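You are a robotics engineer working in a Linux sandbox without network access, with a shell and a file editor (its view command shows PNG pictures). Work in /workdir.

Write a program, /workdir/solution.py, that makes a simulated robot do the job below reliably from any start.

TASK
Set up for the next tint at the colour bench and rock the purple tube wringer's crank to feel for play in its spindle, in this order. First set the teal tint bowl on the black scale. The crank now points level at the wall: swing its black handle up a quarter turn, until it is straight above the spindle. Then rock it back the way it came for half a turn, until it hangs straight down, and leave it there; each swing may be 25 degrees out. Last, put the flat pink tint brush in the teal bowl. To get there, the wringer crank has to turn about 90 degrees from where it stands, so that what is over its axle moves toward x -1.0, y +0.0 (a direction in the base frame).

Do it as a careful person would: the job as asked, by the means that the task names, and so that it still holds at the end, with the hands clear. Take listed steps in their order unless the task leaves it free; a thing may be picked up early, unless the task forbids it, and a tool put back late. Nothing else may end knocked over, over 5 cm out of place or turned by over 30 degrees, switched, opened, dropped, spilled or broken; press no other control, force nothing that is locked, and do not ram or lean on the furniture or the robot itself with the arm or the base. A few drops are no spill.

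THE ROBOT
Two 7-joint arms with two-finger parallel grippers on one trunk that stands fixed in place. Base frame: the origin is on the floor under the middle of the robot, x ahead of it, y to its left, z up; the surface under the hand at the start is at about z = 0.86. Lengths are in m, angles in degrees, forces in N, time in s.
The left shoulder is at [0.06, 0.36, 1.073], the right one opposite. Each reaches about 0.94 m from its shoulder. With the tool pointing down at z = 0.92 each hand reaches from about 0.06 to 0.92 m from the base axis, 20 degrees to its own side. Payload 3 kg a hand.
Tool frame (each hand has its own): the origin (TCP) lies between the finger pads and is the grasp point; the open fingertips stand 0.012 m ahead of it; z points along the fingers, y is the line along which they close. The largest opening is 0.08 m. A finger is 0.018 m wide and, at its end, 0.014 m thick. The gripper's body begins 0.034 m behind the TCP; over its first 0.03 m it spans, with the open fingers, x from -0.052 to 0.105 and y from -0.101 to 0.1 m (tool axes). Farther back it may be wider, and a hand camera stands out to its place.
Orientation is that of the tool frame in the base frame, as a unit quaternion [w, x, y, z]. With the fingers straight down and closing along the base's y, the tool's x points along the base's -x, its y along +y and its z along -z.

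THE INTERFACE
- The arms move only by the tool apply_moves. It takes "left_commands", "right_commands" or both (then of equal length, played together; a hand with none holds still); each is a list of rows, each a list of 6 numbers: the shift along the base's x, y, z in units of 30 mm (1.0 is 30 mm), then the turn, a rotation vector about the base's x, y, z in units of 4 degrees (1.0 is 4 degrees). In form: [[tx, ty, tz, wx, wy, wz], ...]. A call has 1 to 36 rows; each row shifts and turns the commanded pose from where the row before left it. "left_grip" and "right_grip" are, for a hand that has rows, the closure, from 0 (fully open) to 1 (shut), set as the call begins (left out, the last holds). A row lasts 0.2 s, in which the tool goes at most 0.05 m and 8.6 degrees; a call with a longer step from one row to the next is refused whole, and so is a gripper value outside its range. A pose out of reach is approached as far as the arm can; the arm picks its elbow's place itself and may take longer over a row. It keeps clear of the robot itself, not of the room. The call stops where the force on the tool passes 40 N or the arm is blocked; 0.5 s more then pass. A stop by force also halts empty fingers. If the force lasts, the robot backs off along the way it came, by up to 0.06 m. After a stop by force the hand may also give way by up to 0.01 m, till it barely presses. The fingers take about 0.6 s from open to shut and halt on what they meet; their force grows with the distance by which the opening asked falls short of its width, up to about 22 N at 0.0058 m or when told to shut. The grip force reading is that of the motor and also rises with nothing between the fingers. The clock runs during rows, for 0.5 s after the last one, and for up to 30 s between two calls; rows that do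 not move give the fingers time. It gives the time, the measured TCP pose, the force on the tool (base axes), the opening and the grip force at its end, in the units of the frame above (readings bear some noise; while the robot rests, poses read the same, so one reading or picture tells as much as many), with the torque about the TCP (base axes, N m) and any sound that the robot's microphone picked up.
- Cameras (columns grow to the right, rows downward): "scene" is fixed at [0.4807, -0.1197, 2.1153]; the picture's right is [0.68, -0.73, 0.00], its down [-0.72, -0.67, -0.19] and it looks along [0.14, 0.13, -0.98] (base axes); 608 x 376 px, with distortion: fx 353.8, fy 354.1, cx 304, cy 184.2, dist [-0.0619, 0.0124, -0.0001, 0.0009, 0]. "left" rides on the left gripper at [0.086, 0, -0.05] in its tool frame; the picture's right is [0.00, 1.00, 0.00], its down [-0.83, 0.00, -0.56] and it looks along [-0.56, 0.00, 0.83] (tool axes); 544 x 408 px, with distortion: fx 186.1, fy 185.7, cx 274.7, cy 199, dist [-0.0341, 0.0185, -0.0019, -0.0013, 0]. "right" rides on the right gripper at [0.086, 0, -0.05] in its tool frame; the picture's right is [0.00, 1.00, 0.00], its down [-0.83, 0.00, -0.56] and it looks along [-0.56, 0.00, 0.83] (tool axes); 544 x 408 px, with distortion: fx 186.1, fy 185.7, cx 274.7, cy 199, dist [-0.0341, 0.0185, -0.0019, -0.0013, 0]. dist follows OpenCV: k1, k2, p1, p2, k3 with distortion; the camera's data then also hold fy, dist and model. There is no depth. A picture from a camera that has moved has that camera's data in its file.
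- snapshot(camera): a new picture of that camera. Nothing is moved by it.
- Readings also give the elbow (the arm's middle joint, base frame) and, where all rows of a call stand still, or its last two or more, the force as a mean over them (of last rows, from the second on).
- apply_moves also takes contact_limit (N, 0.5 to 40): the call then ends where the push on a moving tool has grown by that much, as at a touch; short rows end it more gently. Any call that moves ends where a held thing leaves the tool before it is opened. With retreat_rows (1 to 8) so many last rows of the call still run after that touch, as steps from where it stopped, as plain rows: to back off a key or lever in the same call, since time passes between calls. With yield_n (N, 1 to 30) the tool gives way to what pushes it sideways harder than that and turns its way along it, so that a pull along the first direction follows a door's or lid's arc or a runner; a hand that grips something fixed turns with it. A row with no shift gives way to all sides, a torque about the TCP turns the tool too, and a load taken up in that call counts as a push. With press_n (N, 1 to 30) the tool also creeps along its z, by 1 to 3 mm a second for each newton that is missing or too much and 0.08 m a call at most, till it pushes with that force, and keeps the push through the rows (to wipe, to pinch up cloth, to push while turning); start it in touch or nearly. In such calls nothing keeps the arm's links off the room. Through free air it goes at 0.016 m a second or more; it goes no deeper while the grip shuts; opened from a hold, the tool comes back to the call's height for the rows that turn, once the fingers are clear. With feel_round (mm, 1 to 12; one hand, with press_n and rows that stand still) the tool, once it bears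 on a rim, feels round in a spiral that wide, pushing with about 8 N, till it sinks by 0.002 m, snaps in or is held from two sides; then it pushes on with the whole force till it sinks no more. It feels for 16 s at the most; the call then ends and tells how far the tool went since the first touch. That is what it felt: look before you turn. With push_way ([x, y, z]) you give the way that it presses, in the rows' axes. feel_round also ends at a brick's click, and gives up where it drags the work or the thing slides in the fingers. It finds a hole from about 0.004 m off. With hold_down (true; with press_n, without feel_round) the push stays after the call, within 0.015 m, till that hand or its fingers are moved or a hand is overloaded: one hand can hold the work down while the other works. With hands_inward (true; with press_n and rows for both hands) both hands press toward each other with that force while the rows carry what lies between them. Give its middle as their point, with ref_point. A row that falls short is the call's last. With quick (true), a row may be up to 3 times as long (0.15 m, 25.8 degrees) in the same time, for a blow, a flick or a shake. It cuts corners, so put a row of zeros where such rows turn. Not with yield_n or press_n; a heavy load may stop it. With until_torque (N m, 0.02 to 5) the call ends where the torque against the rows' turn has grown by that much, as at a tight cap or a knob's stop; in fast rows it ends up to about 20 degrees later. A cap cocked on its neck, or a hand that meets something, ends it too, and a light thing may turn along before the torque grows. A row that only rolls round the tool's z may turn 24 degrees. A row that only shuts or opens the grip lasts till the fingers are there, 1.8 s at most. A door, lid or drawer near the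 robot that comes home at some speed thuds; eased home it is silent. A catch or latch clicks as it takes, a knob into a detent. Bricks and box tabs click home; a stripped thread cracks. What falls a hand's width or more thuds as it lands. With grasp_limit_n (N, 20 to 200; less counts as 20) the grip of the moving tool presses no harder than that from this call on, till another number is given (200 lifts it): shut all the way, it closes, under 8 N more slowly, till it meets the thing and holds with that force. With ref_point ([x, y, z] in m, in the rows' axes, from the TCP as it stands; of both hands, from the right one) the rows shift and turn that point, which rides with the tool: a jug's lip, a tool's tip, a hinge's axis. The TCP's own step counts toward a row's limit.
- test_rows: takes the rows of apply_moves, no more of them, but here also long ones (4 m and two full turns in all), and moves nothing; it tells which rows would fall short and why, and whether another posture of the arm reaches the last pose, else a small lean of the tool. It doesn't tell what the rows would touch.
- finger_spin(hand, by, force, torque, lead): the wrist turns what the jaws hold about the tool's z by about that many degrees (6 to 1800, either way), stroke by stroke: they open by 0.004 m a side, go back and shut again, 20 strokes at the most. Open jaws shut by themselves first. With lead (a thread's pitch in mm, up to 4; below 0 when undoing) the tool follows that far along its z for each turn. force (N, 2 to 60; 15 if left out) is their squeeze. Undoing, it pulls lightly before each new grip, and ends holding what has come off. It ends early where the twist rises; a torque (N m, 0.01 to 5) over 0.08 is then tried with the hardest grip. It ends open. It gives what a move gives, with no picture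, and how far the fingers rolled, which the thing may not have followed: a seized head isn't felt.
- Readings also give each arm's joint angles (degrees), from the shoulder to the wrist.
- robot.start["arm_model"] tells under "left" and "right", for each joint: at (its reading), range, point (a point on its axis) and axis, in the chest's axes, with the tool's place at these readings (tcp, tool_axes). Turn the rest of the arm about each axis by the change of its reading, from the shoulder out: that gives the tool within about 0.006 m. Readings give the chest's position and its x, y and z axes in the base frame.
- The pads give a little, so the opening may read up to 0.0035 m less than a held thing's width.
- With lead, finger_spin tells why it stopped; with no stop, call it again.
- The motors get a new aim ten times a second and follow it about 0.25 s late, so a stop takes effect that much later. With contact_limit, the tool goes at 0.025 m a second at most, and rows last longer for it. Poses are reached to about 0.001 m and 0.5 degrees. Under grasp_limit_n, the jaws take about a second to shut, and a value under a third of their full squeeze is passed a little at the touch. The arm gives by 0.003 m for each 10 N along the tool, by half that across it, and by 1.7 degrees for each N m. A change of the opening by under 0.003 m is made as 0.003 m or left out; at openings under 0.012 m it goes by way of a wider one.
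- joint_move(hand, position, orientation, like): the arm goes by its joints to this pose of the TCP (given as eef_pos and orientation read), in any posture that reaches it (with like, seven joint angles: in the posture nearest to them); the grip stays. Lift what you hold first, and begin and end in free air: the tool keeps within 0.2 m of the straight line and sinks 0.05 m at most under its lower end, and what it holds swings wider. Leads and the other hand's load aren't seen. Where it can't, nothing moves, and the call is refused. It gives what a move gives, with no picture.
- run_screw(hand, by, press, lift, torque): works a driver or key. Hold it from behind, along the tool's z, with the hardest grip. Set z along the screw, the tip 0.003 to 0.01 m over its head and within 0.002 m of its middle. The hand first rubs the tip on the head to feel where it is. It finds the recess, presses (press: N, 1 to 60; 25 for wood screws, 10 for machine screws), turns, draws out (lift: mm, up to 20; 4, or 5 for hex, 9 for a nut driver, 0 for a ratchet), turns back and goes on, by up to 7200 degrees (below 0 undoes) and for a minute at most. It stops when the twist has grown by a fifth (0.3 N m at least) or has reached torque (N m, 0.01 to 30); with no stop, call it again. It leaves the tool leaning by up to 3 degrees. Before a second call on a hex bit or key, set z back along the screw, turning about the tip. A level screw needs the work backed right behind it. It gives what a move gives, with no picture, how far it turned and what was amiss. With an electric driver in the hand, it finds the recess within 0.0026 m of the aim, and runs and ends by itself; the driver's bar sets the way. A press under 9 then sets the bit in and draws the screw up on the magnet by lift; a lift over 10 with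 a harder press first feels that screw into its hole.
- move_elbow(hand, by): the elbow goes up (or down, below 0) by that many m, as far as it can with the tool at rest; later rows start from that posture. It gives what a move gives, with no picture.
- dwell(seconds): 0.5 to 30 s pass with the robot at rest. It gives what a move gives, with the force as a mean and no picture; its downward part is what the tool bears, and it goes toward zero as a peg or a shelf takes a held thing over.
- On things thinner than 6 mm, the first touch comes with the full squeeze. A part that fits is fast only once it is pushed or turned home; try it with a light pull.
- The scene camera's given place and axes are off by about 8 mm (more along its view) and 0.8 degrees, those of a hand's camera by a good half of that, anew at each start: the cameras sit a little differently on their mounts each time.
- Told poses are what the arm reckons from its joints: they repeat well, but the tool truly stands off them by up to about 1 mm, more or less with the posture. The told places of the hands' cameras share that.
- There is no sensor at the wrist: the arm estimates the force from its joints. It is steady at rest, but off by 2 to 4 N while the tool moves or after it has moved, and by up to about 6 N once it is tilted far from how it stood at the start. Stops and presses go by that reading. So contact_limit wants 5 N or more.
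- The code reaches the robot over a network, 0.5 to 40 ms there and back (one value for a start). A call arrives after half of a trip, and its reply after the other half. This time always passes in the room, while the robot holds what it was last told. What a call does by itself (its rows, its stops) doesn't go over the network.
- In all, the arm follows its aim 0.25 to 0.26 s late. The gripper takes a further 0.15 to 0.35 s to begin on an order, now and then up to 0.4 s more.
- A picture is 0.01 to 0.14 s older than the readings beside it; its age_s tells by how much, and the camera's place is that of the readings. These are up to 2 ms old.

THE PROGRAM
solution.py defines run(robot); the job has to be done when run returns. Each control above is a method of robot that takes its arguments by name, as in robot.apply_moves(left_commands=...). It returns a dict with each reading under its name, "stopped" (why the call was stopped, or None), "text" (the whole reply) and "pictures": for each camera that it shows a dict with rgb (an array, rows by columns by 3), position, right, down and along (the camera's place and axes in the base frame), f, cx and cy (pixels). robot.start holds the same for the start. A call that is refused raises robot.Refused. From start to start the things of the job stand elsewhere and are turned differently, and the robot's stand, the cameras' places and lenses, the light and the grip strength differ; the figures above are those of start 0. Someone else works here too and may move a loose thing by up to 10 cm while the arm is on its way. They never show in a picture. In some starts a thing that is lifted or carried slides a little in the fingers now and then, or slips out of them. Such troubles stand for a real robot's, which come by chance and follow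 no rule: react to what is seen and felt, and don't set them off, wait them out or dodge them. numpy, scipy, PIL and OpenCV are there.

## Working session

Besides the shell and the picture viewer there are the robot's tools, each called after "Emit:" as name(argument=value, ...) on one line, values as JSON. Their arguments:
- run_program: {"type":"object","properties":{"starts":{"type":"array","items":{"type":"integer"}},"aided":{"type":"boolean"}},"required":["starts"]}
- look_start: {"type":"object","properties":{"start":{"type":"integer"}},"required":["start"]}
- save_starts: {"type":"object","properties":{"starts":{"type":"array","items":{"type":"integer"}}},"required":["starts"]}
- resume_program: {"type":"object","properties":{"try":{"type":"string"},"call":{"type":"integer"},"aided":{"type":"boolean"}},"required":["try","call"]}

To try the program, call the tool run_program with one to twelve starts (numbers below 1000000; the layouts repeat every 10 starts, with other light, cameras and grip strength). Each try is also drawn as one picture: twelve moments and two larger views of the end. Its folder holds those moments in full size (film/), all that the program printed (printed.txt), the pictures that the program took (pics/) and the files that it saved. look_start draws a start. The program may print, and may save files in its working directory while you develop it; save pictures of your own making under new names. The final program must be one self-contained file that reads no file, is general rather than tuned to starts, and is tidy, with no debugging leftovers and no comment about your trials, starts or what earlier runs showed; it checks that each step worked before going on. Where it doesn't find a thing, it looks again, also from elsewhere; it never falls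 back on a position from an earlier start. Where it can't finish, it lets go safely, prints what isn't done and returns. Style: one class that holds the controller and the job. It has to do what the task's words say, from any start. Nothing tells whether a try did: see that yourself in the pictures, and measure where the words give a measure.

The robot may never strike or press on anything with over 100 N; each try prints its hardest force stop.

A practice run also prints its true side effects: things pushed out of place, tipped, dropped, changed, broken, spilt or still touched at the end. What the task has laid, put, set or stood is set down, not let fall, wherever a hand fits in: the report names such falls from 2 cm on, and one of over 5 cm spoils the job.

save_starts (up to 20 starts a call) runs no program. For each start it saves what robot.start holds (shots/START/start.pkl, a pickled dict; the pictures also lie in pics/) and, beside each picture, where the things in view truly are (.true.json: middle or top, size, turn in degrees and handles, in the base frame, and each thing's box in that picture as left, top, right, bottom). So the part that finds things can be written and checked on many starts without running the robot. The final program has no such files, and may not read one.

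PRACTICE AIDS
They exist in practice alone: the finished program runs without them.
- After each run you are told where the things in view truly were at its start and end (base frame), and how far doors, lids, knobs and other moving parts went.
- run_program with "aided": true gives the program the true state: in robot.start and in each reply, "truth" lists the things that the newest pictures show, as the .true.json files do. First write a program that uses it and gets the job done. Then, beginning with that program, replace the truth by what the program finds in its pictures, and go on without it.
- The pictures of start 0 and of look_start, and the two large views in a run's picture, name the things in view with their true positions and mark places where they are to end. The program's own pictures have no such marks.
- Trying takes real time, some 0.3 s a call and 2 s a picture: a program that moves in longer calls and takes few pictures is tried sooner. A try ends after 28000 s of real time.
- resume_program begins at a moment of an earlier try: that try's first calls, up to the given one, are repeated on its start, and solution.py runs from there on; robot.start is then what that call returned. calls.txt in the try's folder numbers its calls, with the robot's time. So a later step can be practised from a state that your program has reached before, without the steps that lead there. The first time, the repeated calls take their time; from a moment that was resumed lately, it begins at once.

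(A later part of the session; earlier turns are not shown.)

```bash
cd /workdir; ls; ls dev runs; cat dev/build.sh; cat dev/p0_head.py dev/p1_geom.py
```

```text
crop.py
dev
pics
runs
shots
solution.py
start0
truth.py
dev:
a.py
b.py
base.py
build.sh
col.py
exp1.py
exp2.py
final.py
log.py
mont.py
offplan.py
old
p0_head.py
p1_geom.py
p2_plan.py
p3_ways.py
p4_see.py
p5_job.py
rep.py
t_padfit.py
t_pads.py
t_survey.py
truthconv.py
vis.py

runs:
002_start1
003_start0
004_start0
005_start0
006_start1
006_start4
007_start0
007_start1
008_start2
008_start3
008_start4
008_start5
008_start6
008_start7
008_start8
008_start9
cd /workdir; cat dev/p0_head.py dev/p1_geom.py dev/p2_plan.py dev/p3_ways.py dev/p4_see.py dev/p5_job.py > dev/final.py
if [ -n "$1" ]; then cat dev/final.py dev/truthconv.py "$@" > solution.py; else cp dev/final.py solution.py; fi
"""Colour bench: teal bowl onto the scale, rock the wringer's crank, pink brush into the bowl.

A pose is (x, y, z, heading, pitch, side, last), in m and degrees.
  Tool:   the fingers point down, are spun about their own axis by `last`, leaned sideways,
          leaned forward and turned to the heading.
  Thing:  the origin lies on its underside (for the wringer: on its spindle); `last` is the
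          crank's angle, from level at the wall upward.
Things are found by fitting their outlines to the pictures. Each way is chosen among many by
its clearance and by the strain on the arm.
"""
import itertools

import cv2
import numpy as np
from scipy import ndimage
from scipy.spatial.transform import Rotation

HANDS = ("left", "right")
SIDE = {"left": 1.0, "right": -1.0}
FULL_OPEN = 0.08
OPENING = {"bowl": 0.062, "brush": 0.036, "handle": 0.046}
GRIPPED = {"bowl": (0.024, 0.036), "brush": (0.006, 0.018), "handle": (0.011, 0.024)}
ATTEMPTS = 7
BLOCKED = 100.0

# Stand-offs over a thing and back from the crank's handle, and the lift off the bench.
ABOVE, HOVER, FAR, NEAR, LIFT = 0.12, 0.05, 0.15, 0.06, 0.032
# Ways to carry: (detour toward the robot, least heights at the three keys on the way, cost).
CARRIES = ((0, (LIFT, LIFT, LIFT), 0), (0.07, (LIFT, LIFT, LIFT), 0), (0.14, (LIFT, LIFT, LIFT), 0),
           (0, (LIFT, LIFT, 0.09), 0.5), (0, (0.09, 0.09, 0.09), 1.2))

# The bowl heads from its tab to its middle, the brush from its tail to its bristles, the scale
# from its display to its pan, and the wringer from its head to its post.
BENCH_Z, BENCH_FRONT = 0.86, -0.35
RIM_R, RIM_Z, FOOT_R = 0.0657, 0.056, 0.038
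BOWL_WALL = ((FOOT_R, 0.0), (0.054, 0.026), (RIM_R, RIM_Z))
TAB_R, TAB_END, TAB_HALF, TAB_Z = 0.085, 0.1, 0.0143, 0.052
BRUSH_TIP, BRUSH_Z, BRUSH_SLOPE, BRUSH_INSIDE = 0.105, 0.006, 23.0, 0.112
BRUSH_HEAD = ((0.073, 0.022), (0.052, 0.022), (0.032, 0.0075))
BRUSH_HANDLE = ((0.05, 0.0075), (-0.04, 0.0058), (-0.105, 0.0036))
SCALE_Z, SCALE_FRONT, SCALE_BACK, SCALE_HALF = 0.018, -0.13, 0.085, 0.0825
SPINDLE_Z, CRANK_R, HANDLE_R, HANDLE_SPAN = 0.248, 0.048, 0.0085, (-0.0625, -0.0155)
HEAD_LOW, HEAD_HIGH = (-0.041, 0.003, -0.09), (0.003, 0.061, 0.01)
NOZZLE = (-0.019, 0.032, -0.095)
CRANK_UP, CRANK_DOWN = 92.0, -86.0

# Boxes round the wringer and the fittings of its bench, in the wringer's frame.
FITTINGS = {
    "head": ((-0.043, 0.0, -0.096), (0.008, 0.063, 0.04)),
    "post": ((0.1, 0.0, -0.25), (0.16, 0.06, 0.055)),
    "bracket": ((0.0, 0.015, -0.06), (0.11, 0.045, -0.02)),
    "spouts": ((0.0, -1.5, -0.022), (0.4, -0.18, 0.012)),
    "bottles": ((0.08, -1.5, -0.25), (0.4, -0.14, 0.012)),
    "mixer": ((-0.09, 0.24, -0.25), (0.4, 1.0, 0.07)),
    "shelf": ((0.2, -1.5, 0.22), (0.6, 1.5, 1.0)),
    "wall": ((0.3, -1.5, -0.25), (0.6, 1.5, 1.0))}

# Hue range, least saturation and least chroma, after balancing a picture on its grey parts.
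COLOURS = {"bowl": (165, 198, 0.3, 0.11), "brush": (312, 358, 0.2, 0.18), "wringer": (246, 295, 0.33, 0.07)}
DARK = 0.33
GOOD_MATCH = 0.6
# Further places to look from, for the left hand: (y, heading, pitch).
LOOKOUTS = ((0.12, 0, 10), (0.3, -20, 35), (0.0, -35, 10))

# The map of the bench, and the heights in it: (height probed, height assumed for what is there).
MAP_LOW, MAP_CELL, MAP_SHAPE = (0.15, -0.7), 0.004, (240, 350)
FLAT_THINGS, LOW_THINGS, TALL_THINGS = 0.008, 0.02, 0.058
MAP_LEVELS = ((0.003, FLAT_THINGS), (0.014, LOW_THINGS), (0.045, TALL_THINGS))

# The hand in the tool frame; balls are (x, y, z, radius) round its body, camera and wrist.
FINGER_AHEAD, FINGER_HALF, FOREARM_R, STRAIGHT_ELBOW = 0.012, 0.009, 0.085, 30.0
PAD_LOW, PAD_HIGH = (-0.0082, -0.0004, -0.0042), (0.0092, 0.0083, 0.0113)
HAND_BALLS = np.array(
    [(x, y, z, 0.022) for x, z in ((-0.03, -0.055), (0.01, -0.055), (0.0, -0.09))
     for y in np.linspace(-0.08, 0.08, 7)]
    + [(0.09, 0.0, -0.06, 0.02), (0.055, 0.0, -0.08, 0.015)]
    + [(0.043, y, -0.125, 0.028) for y in (-0.043, 0.043)]
    + [(0.0, 0.0, z, 0.048) for z in (-0.12, -0.16, -0.2, -0.25)])


class TintBench:
    def __init__(self, robot):
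        self.robot = robot
        self.state = robot.start
        self.arms = {hand: {key: np.array(value, float) for key, value in model.items()}
                     for hand, model in robot.start["arm_model"].items()}
        self.at = {hand: self.unspun(*self.tool(hand)) for hand in HANDS}
        self.mounts = {camera: np.zeros(3) for camera in (*HANDS, "scene")}
        self.things = {}
        self.clutter = {}
        self.way_back = None

    # ------------------------------------------------------------------ geometry

    @staticmethod
    def turn(axis, degrees):
        """Rotation matrices about one unit axis, for any array of angles."""
        angle = np.radians(np.asarray(degrees, float))[..., None, None]
        x, y, z = axis
        cross = np.array([[0, -z, y], [z, 0, -x], [-y, x, 0]])
        return np.eye(3) + np.sin(angle) * cross + (1 - np.cos(angle)) * (cross @ cross)

    @classmethod
    def thing_axes(cls, pose):
        return cls.turn((0, 0, 1), pose[..., 3]) @ cls.turn((0, -1, 0), pose[..., 4]) @ cls.turn((1, 0, 0), pose[..., 5])

    @classmethod
    def tool_axes(cls, pose):
        return cls.thing_axes(pose) @ cls.turn((0, 0, 1), pose[..., 6]) * (-1, 1, -1)

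    @staticmethod
    def pose(place, heading=0.0, pitch=0.0, side=0.0, last=0.0):
        return np.array([*place, heading, pitch, side, last], float)

    @classmethod
    def placed(cls, pose, points):
        """Points of a thing's own frame in the base frame."""
        return np.asarray(points) @ cls.thing_axes(pose).T + pose[:3]

    @classmethod
    def local(cls, pose, points):
        """Points of the base frame in a thing's own frame."""
        return (points - pose[:3]) @ cls.thing_axes(pose)

    @staticmethod
    def wrapped(degrees, middle=0.0):
        return (degrees - middle + 180) % 360 - 180 + middle

    @staticmethod
    def shifted(pose, by):
        return np.concatenate([pose[:3] + by, pose[3:]])

    @classmethod
    def apart(cls, a, b):
        """How far the ends of a thing move from one pose to another."""
        ends = ((-0.09, 0, 0), (0.06, 0, 0))
        return np.linalg.norm(cls.placed(a, ends) - cls.placed(b, ends), axis=1).max()

    @staticmethod
    def ring(radius, z, count=32):
        angle = np.linspace(0, 2 * np.pi, count, endpoint=False)
        return np.column_stack([radius * np.cos(angle), radius * np.sin(angle), np.full(count, z)])

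    @staticmethod
    def box(low, high):
        return np.array(list(itertools.product(*zip(low, high))))

    @staticmethod
    def handle_place(angle, along):
        """A point on the axis of the crank's handle, in the wringer's frame."""
        angle = np.radians(angle)
        return np.array([CRANK_R * np.cos(angle), along, CRANK_R * np.sin(angle)])

    # ------------------------------------------------------------------ moving

    def tool(self, hand):
        """The measured place and axes of a hand's tool."""
        w, x, y, z = self.state[hand + "_orientation"]
        return np.array(self.state[hand + "_eef_pos"]), Rotation.from_quat([x, y, z, w]).as_matrix()

    def unspun(self, place, axes):
        """The tool pose of a place and axes."""
        heading, lean, side = Rotation.from_matrix(axes * (-1, 1, -1)).as_euler("ZYX", degrees=True)
        return self.pose(place, heading, -lean, side)

    def width(self, hand):
        return self.state[hand + "_gripper_width"]

    def rows(self, place, axes, poses):
        """The rows that lead from a place and axes through these poses."""
        places = np.vstack([place, poses[:, :3]])
        frames = np.concatenate([axes[None], self.tool_axes(poses)])
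        turns = Rotation.from_matrix(frames[1:] @ frames[:-1].transpose(0, 2, 1))
        return np.c_[np.diff(places, axis=0) / 0.03, turns.as_rotvec(degrees=True) / 4].tolist()

    def steps(self, keys, shift, swing):
        """Poses along the key poses, at most that far and that many degrees apart."""
        poses = []
        for a, b in zip(keys[:-1], keys[1:]):
            frames = self.tool_axes(np.linspace(a, b, 25))
            turns = Rotation.from_matrix(frames[1:] @ frames[:-1].transpose(0, 2, 1))
            angle = 24 * np.degrees(turns.magnitude().max())
            count = int(max(np.linalg.norm(b[:3] - a[:3]) / shift, angle / swing)) + 1
            poses.extend(np.linspace(a, b, count + 1)[1:])
        return np.array(poses)

    def move(self, hand, keys, pace=1.0, loaded=False, **options):
        """Moves through the key poses; tells whether the hand came to the last one unstopped.

        A loaded hand is bent off its aim, so its rows go on from the aim and not from the reading.
        """
        path = self.steps([self.at[hand], *keys], 0.036 * pace, 6.5 * pace ** 0.5)
        for part in np.array_split(path, (len(path) - 1) // 34 + 1):
            origin = (self.at[hand][:3], self.tool_axes(self.at[hand])) if loaded else self.tool(hand)
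            rows = self.rows(*origin, part) + [[0.0] * 6] * 2
            self.state = self.robot.apply_moves(**{hand + "_commands": rows}, **options)
            place, axes = self.tool(hand)
            tried = np.vstack([self.at[hand], part])
            miss = (np.linalg.norm(tried[:, :3] - place, axis=1)
                    + 0.1 * np.linalg.norm(self.tool_axes(tried) - axes, axis=(1, 2)))
            if self.state["stopped"] or miss[-1] > 0.02:
                self.at[hand] = np.r_[place, tried[miss.argmin(), 3:]]
                print(f"The {hand} hand stopped short: {self.state['stopped'] or 'out of reach'}")
                return False
            self.at[hand] = part[-1]
        return True

    def set_width(self, hand, width):
        closure = float(np.clip(1 - width / FULL_OPEN, 0, 1))
        self.state = self.robot.apply_moves(**{hand + "_commands": [[0.0] * 6], hand + "_grip": closure})

    def holding(self, hand, name):
        low, high = GRIPPED[name]
        return low < self.width(hand) < high

    def rest_pose(self, hand):
        """Out of the other arm's way, with the camera on the bench."""
        return self.pose((0.38, 0.46 * SIDE[hand], 1.24), -40 * SIDE[hand], 20)
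```

```bash
cd /workdir; cat dev/p2_plan.py dev/p3_ways.py
```

```text
    # ------------------------------------------------------------------ rating ways

    def links(self, hand, joints):
        """For rows of joint angles: points on the joints' axes, these axes, and the tool."""
        arm = self.arms[hand]
        frame = np.tile(np.eye(3), (len(joints), 1, 1))
        origin = np.tile(self.state["chest position"], (len(joints), 1))
        points, axes = [], []
        for point, axis, change in zip(arm["point"], arm["axis"], (joints - arm["at"]).T):
            points.append(origin + frame @ point)
            axes.append(frame @ axis)
            frame = frame @ self.turn(axis / np.linalg.norm(axis), change)
            origin = points[-1] - frame @ point
        return np.stack(points, 1), np.stack(axes, 1), origin + frame @ arm["tcp"], frame @ arm["tool_axes"].T

    def follow(self, hand, paths):
        """Predicts the arm along many paths: the strain of each, and points along the forearm."""
        low, high = self.arms[hand]["range"].T
        joints = np.tile(self.state[hand + "_joint angles"], (len(paths), 1))
        frames = self.tool_axes(paths)
        strain = np.zeros(len(paths))
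        forearm = []
        for k in range(paths.shape[1]):
            for _ in range(4):
                points, axes, place, frame = self.links(hand, joints)
                twist = 0.5 * np.cross(frame, frames[:, k], axis=1).sum(2)
                error = np.c_[paths[:, k, :3] - place, 0.3 * twist]
                jacobian = np.concatenate([np.cross(axes, place[:, None] - points), 0.3 * axes], 2)
                gram = jacobian.transpose(0, 2, 1) @ jacobian + 2e-4 * np.eye(6)
                step = np.degrees(jacobian @ np.linalg.solve(gram, error[..., None]))[..., 0]
                joints = np.clip(joints + np.clip(step, -15, 15), low, high)
            room = np.minimum(joints - low, high - joints)
            room[:, 3] = np.minimum(room[:, 3], joints[:, 3] - STRAIGHT_ELBOW)
            missed = (np.linalg.norm(error, axis=1) > 0.004) | (room.min(1) < 4)
            strain = np.maximum(strain, (np.clip(1 - room / 30, 0, 1) ** 2).sum(1) + BLOCKED * missed)
            forearm.append(np.linspace(points[:, 3], points[:, 4], 5, axis=1))
        return strain, np.stack(forearm, 1)

    def solids(self):
        """What to keep clear of, as upright prisms: name, pose, lower and upper corner, edge radius."""
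        wringer, scale, bowl = (self.things[name] for name in ("wringer", "scale", "bowl"))
        x, _, z = self.handle_place(wringer[6], 0)
        return [(name, wringer, low, high, 0) for name, (low, high) in FITTINGS.items()] + [
            ("handle", wringer, (x - HANDLE_R, HANDLE_SPAN[0], z - HANDLE_R), (x + HANDLE_R, 0, z + HANDLE_R), 0),
            ("scale", scale, (SCALE_FRONT, -SCALE_HALF, 0), (SCALE_BACK, SCALE_HALF, SCALE_Z), 0),
            ("bowl", bowl, (0, 0, 0), (0, 0, RIM_Z), RIM_R),
            ("bowl", bowl, (-TAB_END, -TAB_HALF, 0), (0, TAB_HALF, RIM_Z), 0)]

    def gaps(self, centres, radii, skip=(), heights=(LOW_THINGS, TALL_THINGS), solids=True):
        """For each path, the least gap between its balls and each solid or height of clutter."""
        def gap(across, upward):
            inside = np.minimum(np.maximum(across, upward), 0)
            outside = np.hypot(np.maximum(across, 0), np.maximum(upward, 0))
            return (inside + outside - radii).reshape(len(centres), -1).min(1)

        centres = centres.astype(np.float32)
        rows, columns = np.moveaxis(self.cells(centres), -1, 0)
        gaps = [gap(self.clutter[height][rows, columns], centres[..., 2] - BENCH_Z - height) for height in heights]
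        for name, pose, low, high, radius in self.solids() * solids:
            if name not in skip:
                local = (centres - np.float32(pose[:3])) @ np.float32(self.turn((0, 0, 1), pose[3]))
                beyond = np.maximum(np.float32(low) - local, local - np.float32(high))
                across = np.hypot(np.maximum(beyond[..., 0], 0), np.maximum(beyond[..., 1], 0))
                gaps.append(gap(across - radius, beyond[..., 2]))
        return np.array(gaps)

    @staticmethod
    def tightness(gaps, wanted, blocked=BLOCKED):
        return (np.clip(1 - gaps / wanted, 0, 3) ** 2).sum(0) + blocked * (gaps.min(0) < 0)

    def crowding(self, paths, target, load=None):
        """The cost of how near the hand and its load come to the things around, along each path.

        The fingers may touch the target. load is (index at which it has been lifted, index from
        which it may come near the bowl, its balls in the tool frame).
        """
        def spread(balls, part=slice(None)):
            return balls[..., None, :, :3] @ frames[:, part].swapaxes(-1, -2) + paths[:, part, None, :3]

        frames = self.tool_axes(paths)
        body = spread(HAND_BALLS)
        fingers = spread(np.array([(0, sign * (OPENING[target] / 2 + out), z) for sign in (-1, 1)
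                                   for out, z in ((0.007, 0.003), (0.008, -0.01), (0.016, -0.025))]))
        over_bench = (body[..., 2] - HAND_BALLS[:, 3]).min((1, 2)) - BENCH_Z - FLAT_THINGS
        cost = self.tightness(over_bench[None], 0.01)
        cost += self.tightness(self.gaps(body, HAND_BALLS[:, 3], [target] * (target == "bowl")), 0.035)
        cost += self.tightness(self.gaps(fingers, FINGER_HALF, [target], [TALL_THINGS]), 0.02)
        cost += self.tightness(self.gaps(fingers, FINGER_HALF, (), [FLAT_THINGS], solids=False), 0.01, blocked=1)
        if load:
            lifted, entry, balls = load
            for part, skip in ((slice(lifted, entry + 1), target), (slice(entry, None), "bowl")):
                gaps = self.gaps(spread(balls, part), balls[:, None, :, 3], [skip, "scale"], [TALL_THINGS])
                cost += self.tightness(gaps + 0.006, 0.02)
        return cost

    def rate(self, hand, keys, costs, target, load=None):
        """Adds to the costs of ways through key poses: BLOCKED and more where the arm would not pass."""
        tried = np.argsort(costs + self.crowding(keys, target, load))[:600]
        keys = np.concatenate([np.tile(self.at[hand], (len(tried), 1, 1)), keys[tried]], 1)
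        change = np.abs(np.diff(keys, axis=1))
        length = np.linalg.norm(change[..., :3], axis=2) + 0.002 * change[..., 3:].max(2)
        counts = (length.max(0) / 0.05).astype(int) + 1
        paths = np.concatenate([np.linspace(keys[:, k], keys[:, k + 1], count + 1, axis=1)[:, 1:]
                                for k, count in enumerate(counts)], 1)
        ends = np.cumsum(counts) - 1
        load = load and (ends[load[0]], ends[load[1]], load[2][tried])
        strain, forearm = self.follow(hand, paths)
        total = np.full(len(costs), np.inf)
        total[tried] = (costs[tried] + 0.2 * length.sum(1) + strain + self.crowding(paths, target, load)
                        + self.tightness(self.gaps(forearm, FOREARM_R), 0.03))
        return total

    def in_reach(self, hand, keys):
        path = self.steps([self.at[hand], *keys], 0.5, 60.0)
        if len(path) > 36:
            path = path[np.linspace(0, len(path) - 1, 36).round().astype(int)]
        try:
            return "fall short" not in self.robot.test_rows(**{hand + "_commands": self.rows(*self.tool(hand), path)})["text"]
        except self.robot.Refused:
            return False

    def best(self, options):
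        """Of (cost, hand, keys, hold), the cheapest that the arm itself reckons to be in reach."""
        for cost, hand, keys, hold in sorted(options, key=lambda option: option[0])[:10]:
            if cost < BLOCKED and self.in_reach(hand, keys):
                return hand, keys, hold
        return None

    # ------------------------------------------------------------------ planning ways

    def wrist_heading(self, hand, pose, spin):
        """The heading equal to a pose's that lies within the travel of the wrist's last joint."""
        shoulder = self.arms[hand]["point"][0]
        bearing = np.degrees(np.arctan2(pose[1] - shoulder[1], pose[0] - shoulder[0]))
        return self.wrapped(pose[3], bearing - 45 * SIDE[hand] - spin)

    def gripping(self, poses, hold):
        """The tool poses for poses of a thing; a hold is (along, up, lean, spin) in the thing's frame."""
        along, up, lean, spin = hold
        return np.concatenate([poses[..., :3] + self.thing_axes(poses) @ (along, 0, up),
                               poses[..., 3:] + (0, lean, 0, spin)], -1)

    def gripped(self, hand, hold):
        """The pose of the thing that a hand has in this hold."""
        along, up, lean, spin = hold
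        pose = self.at[hand] - self.pose((0, 0, 0), 0, lean, 0, spin)
        return self.shifted(pose, -self.thing_axes(pose) @ (along, 0, up))

    def graspable(self, name, hand, hold):
        """A thing's pose, with the heading by which this hand can take it."""
        pose = self.things[name].copy()
        pose[3] = self.wrist_heading(hand, pose, hold[3])
        return pose

    def holds(self, name, hand):
        """The ways to take a thing, each with a small cost."""
        for lean, spin in itertools.product((0, 10, 18, 24), (0, -180 * SIDE[hand])):
            if name == "bowl":
                yield (-TAB_R, TAB_Z, lean, spin), 0.3 * (spin != 0)
            else:
                up = 0.0012 + FINGER_AHEAD * np.cos(np.radians(lean)) + FINGER_HALF * np.sin(np.radians(lean))
                for along in (-0.035, -0.055, -0.07):
                    yield (along, up, lean, spin), 0.3 * (spin != 0) - 10 * (along + 0.035)

    def load_balls(self, name, hold):
        """Balls round a held thing, in the tool frame."""
        if name == "bowl":
            balls = np.vstack([np.c_[self.ring(radius - 0.012, z, 10), np.full(10, 0.012)]
                               for radius, z in ((FOOT_R + 0.008, 0.012), (RIM_R, RIM_Z - 0.01))])
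        else:
            balls = np.array([(x, 0, 0.003, 0.008) for x in (-0.1, -0.05, 0.0, 0.04)]
                             + [(x, y, 0.003, 0.008) for x in (0.065, 0.1) for y in (-0.015, 0.015)])
        tool = self.gripping(np.zeros(7), hold)
        return np.c_[(balls[:, :3] - tool[:3]) @ self.tool_axes(tool), balls[:, 3]]

    def over_rim(self, heading, inside, slope, gap):
        """The brush's pose with that length of it past the bowl's rim, sloping down, that gap above it."""
        rim = self.placed(self.pose(self.things["bowl"][:3], heading), (-RIM_R, 0, RIM_Z + gap))
        return self.pose(self.placed(self.pose(rim, heading, -slope), (inside - BRUSH_TIP, 0, 0)), heading, -slope)

    def endings(self, name):
        """The last poses of a thing on its way to its place, each series with a small cost."""
        scale = self.things["scale"]
        if name == "bowl":
            nozzle = self.local(scale, self.placed(self.things["wringer"], NOZZLE))[1]
            spot = self.placed(scale, (0, np.clip(nozzle / 3, -0.022, 0.022), SCALE_Z))
            for turn in range(-60, 61, 15):
                end = self.pose(spot, scale[3] + turn)
                offsets = np.array([(-0.185, 0, 0.014), (0, 0, 0.014), (0, 0, -0.001)]) @ self.thing_axes(scale).T
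                yield np.array([self.shifted(end, offset) for offset in offsets]), (turn / 100) ** 2
        else:
            stages = ((-0.025, 0, 0.016), (0.075, 5, 0.012), (BRUSH_INSIDE - 0.006, BRUSH_SLOPE, 0.008),
                      (BRUSH_INSIDE, BRUSH_SLOPE, 0.001))
            for turn in range(-80, 81, 20):
                yield np.array([self.over_rim(scale[3] + turn, *stage) for stage in stages]), (turn / 100) ** 2

    def carries(self, name, hand, start, spin):
        """Ways of a lifted thing to its place, with costs. They stay low, in case it should slip."""
        ways, costs = [], []
        for ending, cost in self.endings(name):
            ending[:, 3] = self.wrist_heading(hand, ending[0], spin)
            for detour, rise, extra in CARRIES:
                vias = start + np.outer((0, 0.3, 0.8), ending[0] - start)
                vias[1:, 0] -= detour
                vias[:, 2] = np.maximum(start[2], BENCH_Z + np.array(rise))
                ways.append(np.vstack([vias, ending]))
                costs.append(cost + extra)
        return np.array(ways), np.array(costs)

    def plan_pick(self, name, hands):
        """Plans the whole way from above a thing to its place: (hand, keys, hold) or None."""
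        options = []
        for hand in hands:
            keys, costs, balls, holds, carries = [], [], [], [], {}
            for hold, hold_cost in self.holds(name, hand):
                pose = self.graspable(name, hand, hold)
                if hold[3] not in carries:
                    carries[hold[3]] = self.carries(name, hand, self.shifted(pose, (0, 0, LIFT)), hold[3])
                approach = [self.shifted(pose, (0, 0, up)) for up in (ABOVE, HOVER, 0)]
                ways, way_costs = carries[hold[3]]
                keys.extend(self.gripping(np.concatenate([np.tile(approach, (len(ways), 1, 1)), ways], 1), hold))
                costs.extend(hold_cost + way_costs)
                balls += [self.load_balls(name, hold)] * len(ways)
                holds += [hold] * len(ways)
            costs = self.rate(hand, np.array(keys), np.array(costs), name, (3, 6, np.array(balls)))
            options += zip(costs, itertools.repeat(hand), keys, holds)
        return self.best(options)

    def plan_carry(self, name, hand, hold):
        """Plans the way of a held thing: three keys on the way, then those of the ending; or None."""
        ways, costs = self.carries(name, hand, self.gripped(hand, hold), hold[3])
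        keys, balls = self.gripping(ways, hold), np.tile(self.load_balls(name, hold), (len(ways), 1, 1))
        costs = self.rate(hand, keys, costs, name, (0, 3, balls))
        plan = self.best([(cost, hand, way, hold) for cost, way in zip(costs, keys)])
        return plan and plan[1]

    def crank_pose(self, angle, hold, back=0.0):
        """The tool pose on the crank's handle, or back from it; it follows a share of the crank's turn."""
        pitch, share, side, spin = hold
        wringer = self.things["wringer"]
        pose = self.pose(self.placed(wringer, self.handle_place(angle, -0.04)), wringer[3], pitch + share * angle, side, spin)
        return self.shifted(pose, -back * self.tool_axes(pose)[:, 2])

    def plan_crank(self, goals):
        """Plans how to hold the crank through its swings: (hand, keys, hold) or None."""
        angles = [self.things["wringer"][6], *goals]
        arc = np.concatenate([np.linspace(a, b, 5) for a, b in zip(angles[:-1], angles[1:])])
        stages = [(arc[0], FAR), (arc[0], NEAR), *((angle, 0) for angle in arc), (arc[-1], NEAR), (arc[-1], FAR)]
        holds = list(itertools.product(range(15, 106, 15), (0, 0.15, 0.3, 0.45), (15, 25, 35, 45), (90, -90)))
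        keys = np.array([[self.crank_pose(angle, hold, back) for angle, back in stages] for hold in holds])
        options = []
        for hand in HANDS:
            costs = self.rate(hand, keys, 2 * (0.45 - np.array(holds)[:, 1]), "handle")
            options += zip(costs, itertools.repeat(hand), keys, holds)
        return self.best(options)

    def withdraw(self, hand, target):
        """Takes the open hand off its target and back to rest, by the freest way."""
        at = self.at[hand]
        along, behind = -self.tool_axes(at)[:, 2], -self.turn((0, 0, 1), at[3])[:, 0]
        keys = np.array([[self.shifted(at, first), self.shifted(at, first + second), self.rest_pose(hand)]
                         for first in (0.04 * along, 0.025 * behind + (0, 0, 0.03))
                         for second in ((0, 0, 0.08), (-0.11, 0, 0.06), 0.07 * behind + (-0.05, 0, 0.06))])
        way = keys[self.rate(hand, keys, np.zeros(len(keys)), target).argmin()]
        self.move(hand, way[:1], 0.4)
        if not self.move(hand, way[1:]) and not self.move(hand, way[2:], 0.5):
            raise RuntimeError(f"the {hand} hand cannot get back to its rest")
        self.set_width(hand, FULL_OPEN)
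```

```bash
cd /workdir; cat dev/p4_see.py
```

```text
    # ------------------------------------------------------------------ seeing

    def view(self, camera, picture):
        """A picture without its distortion: masks by colour, and what the hand hides."""
        lens = np.array([[picture["f"], 0, picture["cx"]],
                         [0, picture.get("fy", picture["f"]), picture["cy"]], [0, 0, 1]])
        distortion = np.array(picture.get("dist", np.zeros(5)), float)
        rgb = cv2.GaussianBlur(cv2.undistort(np.float32(picture["rgb"]), lens, distortion), (0, 0), 0.6) + 1
        for tint in (0.3, 0.12):
            top = rgb.max(2)
            grey = (top - rgb.min(2) < tint * top) & (top >= np.percentile(top, 40))
            rgb /= np.median(rgb[grey] if grey.any() else rgb.reshape(-1, 3), 0)
        hue, saturation, value = cv2.split(cv2.cvtColor(rgb, cv2.COLOR_RGB2HSV))
        masks = {name: (low < hue) & (hue < high) & (saturation > least) & (saturation * value > chroma)
                 for name, (low, high, least, chroma) in COLOURS.items()}
        masks["scale"] = masks["handle"] = (value < DARK) & ~masks["wringer"] & ~masks["bowl"]
        masks["pads"] = (value < 0.5) & (saturation * value < 0.15)
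        masks["bench"] = (saturation < 0.2) & (value > 0.45)
        view = {"camera": camera, "lens": lens, "masks": masks, "place": np.array(picture["position"]),
                "axes": np.array([picture[key] for key in ("right", "down", "along")]),
                "error": 5 if camera == "scene" else 2,
                "hidden": cv2.undistort(np.ones(value.shape, np.float32), lens, distortion) < 0.99}
        if camera in HANDS:
            view["tool"], view["width"] = self.tool(camera), self.width(camera)
            self.hide_hand(view)
        return view

    def look(self, camera):
        return self.view(camera, self.robot.snapshot(camera=camera)["pictures"][camera])

    def hide_hand(self, view):
        finger = np.vstack([self.box((-0.0095, -0.0005, -0.007), (0.0095, 0.0135, 0.0125)),
                            self.box((-0.011, 0.004, -0.036), (0.011, 0.028, -0.034))]) + (0, view["width"] / 2, 0)
        parts = [finger, finger * (1, -1, 1), self.box((-0.03, -0.1, -0.06), (0.033, 0.1, -0.034))]
        place, axes = view["tool"]
        view["blind"] = view.get("blind", view["hidden"])
        view["hidden"] = view["blind"] | self.silhouette(view, [part @ axes.T + place for part in parts])

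    def project(self, view, points):
        seen = ((points - view["place"]) @ view["axes"].T - self.mounts[view["camera"]]) @ view["lens"].T
        return np.float32(np.clip(seen[..., :2] / np.maximum(seen[..., 2:], 1e-3), -3e4, 3e4))

    def silhouette(self, view, parts):
        drawn = np.zeros(view["hidden"].shape, np.uint8)
        for part in parts:
            cv2.fillConvexPoly(drawn, cv2.convexHull(np.int32(8 * self.project(view, part))), 1, shift=3)
        return drawn > 0

    @staticmethod
    def grown(mask, by):
        return cv2.dilate(np.uint8(mask), cv2.getStructuringElement(cv2.MORPH_ELLIPSE, (2 * by + 1,) * 2)) > 0

    def parts(self, name, pose):
        """The convex parts of what shows of a thing in its colour, as points in the base frame."""
        if name == "bowl":
            parts = [np.vstack([self.ring(*level) for level in BOWL_WALL]),
                     self.box((-TAB_END, -TAB_HALF, TAB_Z - 0.002), (-0.06, TAB_HALF, TAB_Z + 0.002))]
        elif name == "brush":
            parts = [[(x, sign * y, z) for x, y in part for sign in (-1, 1) for z in (0.001, BRUSH_Z)]
                     for part in (BRUSH_HEAD, BRUSH_HANDLE)]
        elif name == "scale":
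            corners = self.box((SCALE_FRONT + 0.015, 0.015 - SCALE_HALF, 0.003), (SCALE_BACK - 0.015, SCALE_HALF - 0.015, SCALE_Z))
            parts = [(corners[:, None] + self.ring(0.015, 0, 12)).reshape(-1, 3)]
        elif name == "wringer":
            parts = [self.box(HEAD_LOW, HEAD_HIGH)]
        elif name == "handle":
            disc = self.ring(HANDLE_R, 0, 16)[:, (0, 2, 1)]
            parts = [np.vstack([disc + self.handle_place(pose[6], along) for along in HANDLE_SPAN])]
        else:
            parts = [(self.box(PAD_LOW, PAD_HIGH) + (0, FULL_OPEN / 2, 0)) * (-1, sign, -1) for sign in (-1, 1)]
        axes = self.thing_axes(pose)
        return [np.array(part) @ axes.T + pose[:3] for part in parts]

    @staticmethod
    def covered(view, name):
        """Where a view tells nothing of a thing."""
        return view["hidden"] | view["masks"]["bowl"] if name == "scale" else view["hidden"]

    def outline(self, view, name, pose):
        """The pixels on the edge of a thing's colour near where it is expected."""
        mask = view["masks"][name]
        near = self.grown(self.silhouette(view, self.parts(name, pose)), 20) & ~self.grown(self.covered(view, name), 2)
        down, across = np.argwhere((mask[1:] != mask[:-1]) & near[1:]), np.argwhere((mask[:, 1:] != mask[:, :-1]) & near[:, 1:])
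        return np.vstack([down + (0.5, 0), across + (0, 0.5)])[:, ::-1]

    def beyond(self, view, parts, pixels):
        """How far these pixels lie outside the parts' silhouette."""
        distances = []
        for part in parts:
            corners = np.float64(cv2.convexHull(self.project(view, part))[:, 0])
            normals = (np.roll(corners, -1, 0) - corners)[:, ::-1] * (1, -1)
            normals /= np.linalg.norm(normals, axis=1, keepdims=True) + 1e-9
            distances.append((pixels @ normals.T - (corners * normals).sum(1)).max(1))
        return np.min(distances, 0)

    def fit(self, names, guess, spread, views):
        """The pose whose outlines suit the views best, and how much of the outlines it explains.

        spread tells how far each number of the guess may be off; where it is 0, the number stays.
        """
        sights = [(name, view, self.outline(view, name, guess)) for name in names for view in views]
        moves = np.diag(spread)[np.flatnonzero(spread)]
        moved = np.zeros(len(moves))
        for reach in (12, 8, 6, 4, 3, 2, 1.5, 1.5, 1.5):
            pose = guess + moved @ moves
            shapes = {name: [self.parts(name, near) for near in (pose, *(pose + 0.02 * moves))] for name in names}
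            normal, pull, explained = np.eye(len(moves)), moved.copy(), 0
            for name, view, pixels in sights:
                misses = np.array([self.beyond(view, parts, pixels) for parts in shapes[name]]) * 2 / view["error"]
                slopes = (misses[1:] - misses[0]) / 0.02
                weights = 1 / (1 + (misses[0] / reach) ** 2) ** 2
                weighed = slopes * weights * 20 / max(len(pixels), 80)
                normal += weighed @ slopes.T
                pull += weighed @ misses[0]
                explained += weights.sum()
            moved -= np.linalg.solve(normal, pull)
        return guess + moved @ moves, explained

    def match(self, name, pose, views):
        """Near 1 where the thing's colour fills its silhouette and ends there, in the two best views."""
        scores, spill = [], 2 if name == "brush" else 1
        for view in views:
            shown = ~self.covered(view, name)
            drawn = [self.silhouette(view, [part]) for part in self.parts(name, pose)]
            whole = np.any(drawn, 0)
            if (whole & shown).sum() > max(0.3 * whole.sum(), 25):
                mask, error = view["masks"][name], view["error"]
                near = self.grown(mask, error)
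                filled = np.mean([near[part & shown].mean() for part in drawn if (part & shown).any()])
                around = self.grown(whole, error + 4) & ~self.grown(whole, error + 1) & shown
                scores.append(filled - spill * (mask & around).sum() / max(around.sum(), 1))
        return np.mean(sorted(scores)[-2:]) if scores else 0.0

    @staticmethod
    def map_points(height):
        rows, columns = np.indices(MAP_SHAPE)
        return np.dstack([MAP_LOW[0] + MAP_CELL * rows, MAP_LOW[1] + MAP_CELL * columns,
                          np.full(MAP_SHAPE, BENCH_Z + height)])

    def mapped(self, view, mask, height):
        """A mask laid on the bench's map at some height: 1 in it, -1 beside it and 0 where unseen."""
        signs = np.float32(np.where(view["hidden"], 0, np.where(mask, 1, -1)))
        return cv2.remap(signs, self.project(view, self.map_points(height)), None, cv2.INTER_LINEAR)

    def guesses(self, name, views):
        """The level poses on the bench that look most like the thing."""
        height, origin = {"bowl": (TAB_Z, 0), "brush": (BRUSH_Z, 0), "scale": (SCALE_Z, 0),
                          "wringer": (SPINDLE_Z - 0.04, SPINDLE_Z)}[name]
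        headings = np.arange(-180, 180, 10) if name in ("bowl", "brush") else np.arange(-40, 41, 10) * (name == "scale")
        seen = sum(self.mapped(view, view["masks"][name], height) for view in views)
        scores = []
        for heading in headings:
            shape = np.zeros((91, 91), np.uint8)
            for part in self.parts(name, self.pose((0, 0, 0), heading)):
                cv2.fillConvexPoly(shape, cv2.convexHull(np.int32(part[:, 1::-1] / MAP_CELL + 45.5)), 1)
            around = self.grown(shape, 5) & ~self.grown(shape, 2)
            scores.append(cv2.filter2D(seen, -1, shape / shape.sum() - around / around.sum()))
        best, points = np.max(scores, 0), self.map_points(origin)
        if name == "scale":
            best *= np.linalg.norm(points[..., :2] - self.things["wringer"][:2], axis=2) < 0.25
        peaks = [tuple(cell) for cell in np.argwhere((best == ndimage.maximum_filter(best, 21)) & (best > 0.2))]
        return [self.pose(points[cell], headings[np.argmax([score[cell] for score in scores])])
                for cell in sorted(peaks, key=lambda cell: -best[cell])[:3]]

    def calibrate(self, views):
        """Finds how a hand's camera sits on its mount, from the open finger pads in its views."""
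        view = dict(views[0], hidden=views[0]["blind"], masks={"pads": np.all([v["masks"]["pads"] for v in views], 0)})
        told = self.unspun(*view["tool"])
        guesses = [self.shifted(told, np.array(by)) for by in itertools.product((-0.007, 0, 0.007), repeat=3)]
        guesses.sort(key=lambda guess: -self.match("pads", guess, [view]))
        seen, _ = max((self.fit(["pads"], guess, (0.005, 0.005, 0.005, 0, 0, 0, 0), [view]) for guess in guesses[:3]),
                      key=lambda fit: fit[1])
        if self.match("pads", seen, [view]) > GOOD_MATCH:
            self.mounts[view["camera"]] += view["axes"] @ (told - seen)[:3]
            for view in views:
                self.hide_hand(view)

    def map_clutter(self, views):
        """Maps the distance to whatever else stands on the bench: what no view sees past."""
        known = [part for name in ("bowl", "brush", "scale") for part in self.parts(name, self.things[name])]
        bench = self.local(self.things["wringer"], self.map_points(0))[..., 0] > BENCH_FRONT
        for probed, height in MAP_LEVELS:
            layers = np.array([self.mapped(view, view["masks"]["bench"] | self.grown(self.silhouette(view, known), 3), probed)
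                               for view in views])
            taken = ndimage.binary_opening((layers.max(0) < 0.5) & (layers.min(0) < -0.5) & bench, np.ones((2, 2)))
            self.clutter[height] = ndimage.distance_transform_edt(~taken) * MAP_CELL

    @staticmethod
    def cells(points):
        return np.clip(((points[..., :2] - MAP_LOW) / MAP_CELL).round().astype(int), 0, np.subtract(MAP_SHAPE, 1))

    def fit_resting(self, name, guess, views):
        """Fits a thing as standing level, unless it is plain that it rests otherwise."""
        if name in ("wringer", "scale"):
            return self.fit([name], guess, (0.02, 0.02, 0, 3 if name == "wringer" else 15, 0, 0, 0), views)[0]
        x, y, _ = self.local(self.things["scale"], guess[:3])
        on_scale = SCALE_FRONT < x < SCALE_BACK and abs(y) < SCALE_HALF
        level = self.pose((*guess[:2], BENCH_Z + SCALE_Z * on_scale), guess[3])
        level, explained = self.fit([name], level, (0.02, 0.02, 0, 15, 0, 0, 0), views)
        spread = (0.012, 0.012, 0.012, 10, 10, 10 * (name == "bowl"), 0)
        leaning, more = self.fit([name], guess if guess[4] else level, spread, views)
        return leaning if more > 1.25 * explained and self.apart(leaning, level) > 0.006 else level

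    def locate(self, name, views):
        """Finds a thing in the views, first where it was last; tells whether it did."""
        def good(guesses):
            poses = [self.fit_resting(name, guess, views) for guess in guesses]
            scores = [self.match(name, pose, views) for pose in poses]
            return poses[np.argmax(scores)] if poses and max(scores) > GOOD_MATCH else None

        known = self.things.get(name)
        pose = None if known is None else good([known])
        if pose is None or self.apart(pose, known) > 0.02:
            guesses = self.guesses(name, views)
            if name == "brush":
                in_bowl = [self.over_rim(heading, BRUSH_INSIDE, BRUSH_SLOPE, 0) for heading in range(-180, 180, 10)]
                guesses.append(max(in_bowl, key=lambda guess: self.match(name, guess, views)))
            pose = good(guesses if pose is None else guesses + [pose])
        if pose is None:
            return False
        doubt = 0.012 * min(np.linalg.norm(view["place"] - pose[:3]) for view in views)
        if known is None or self.apart(pose, known) > doubt:
            self.things[name] = pose
        return True

    def locate_crank(self, views):
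        """Measures the spindle's place and the crank's angle from close views; tells whether it did."""
        wringer, _ = self.fit(["wringer"], self.things["wringer"], (0.01, 0.01, 0.003, 2, 0, 0, 0), views)
        turned = [np.r_[wringer[:6], angle] for angle in range(-100, 125, 5)]
        guess = max(turned, key=lambda pose: self.match("handle", pose, views) - abs(pose[6] - wringer[6]) / 300)
        pose, _ = self.fit(["wringer", "handle"], guess, (0.005, 0.005, 0.003, 2, 0, 0, 10), views)
        if self.match("handle", pose, views) < 0.4 or self.match("wringer", pose, views) < 0.4:
            return False
        self.things["wringer"] = pose
        return True
```

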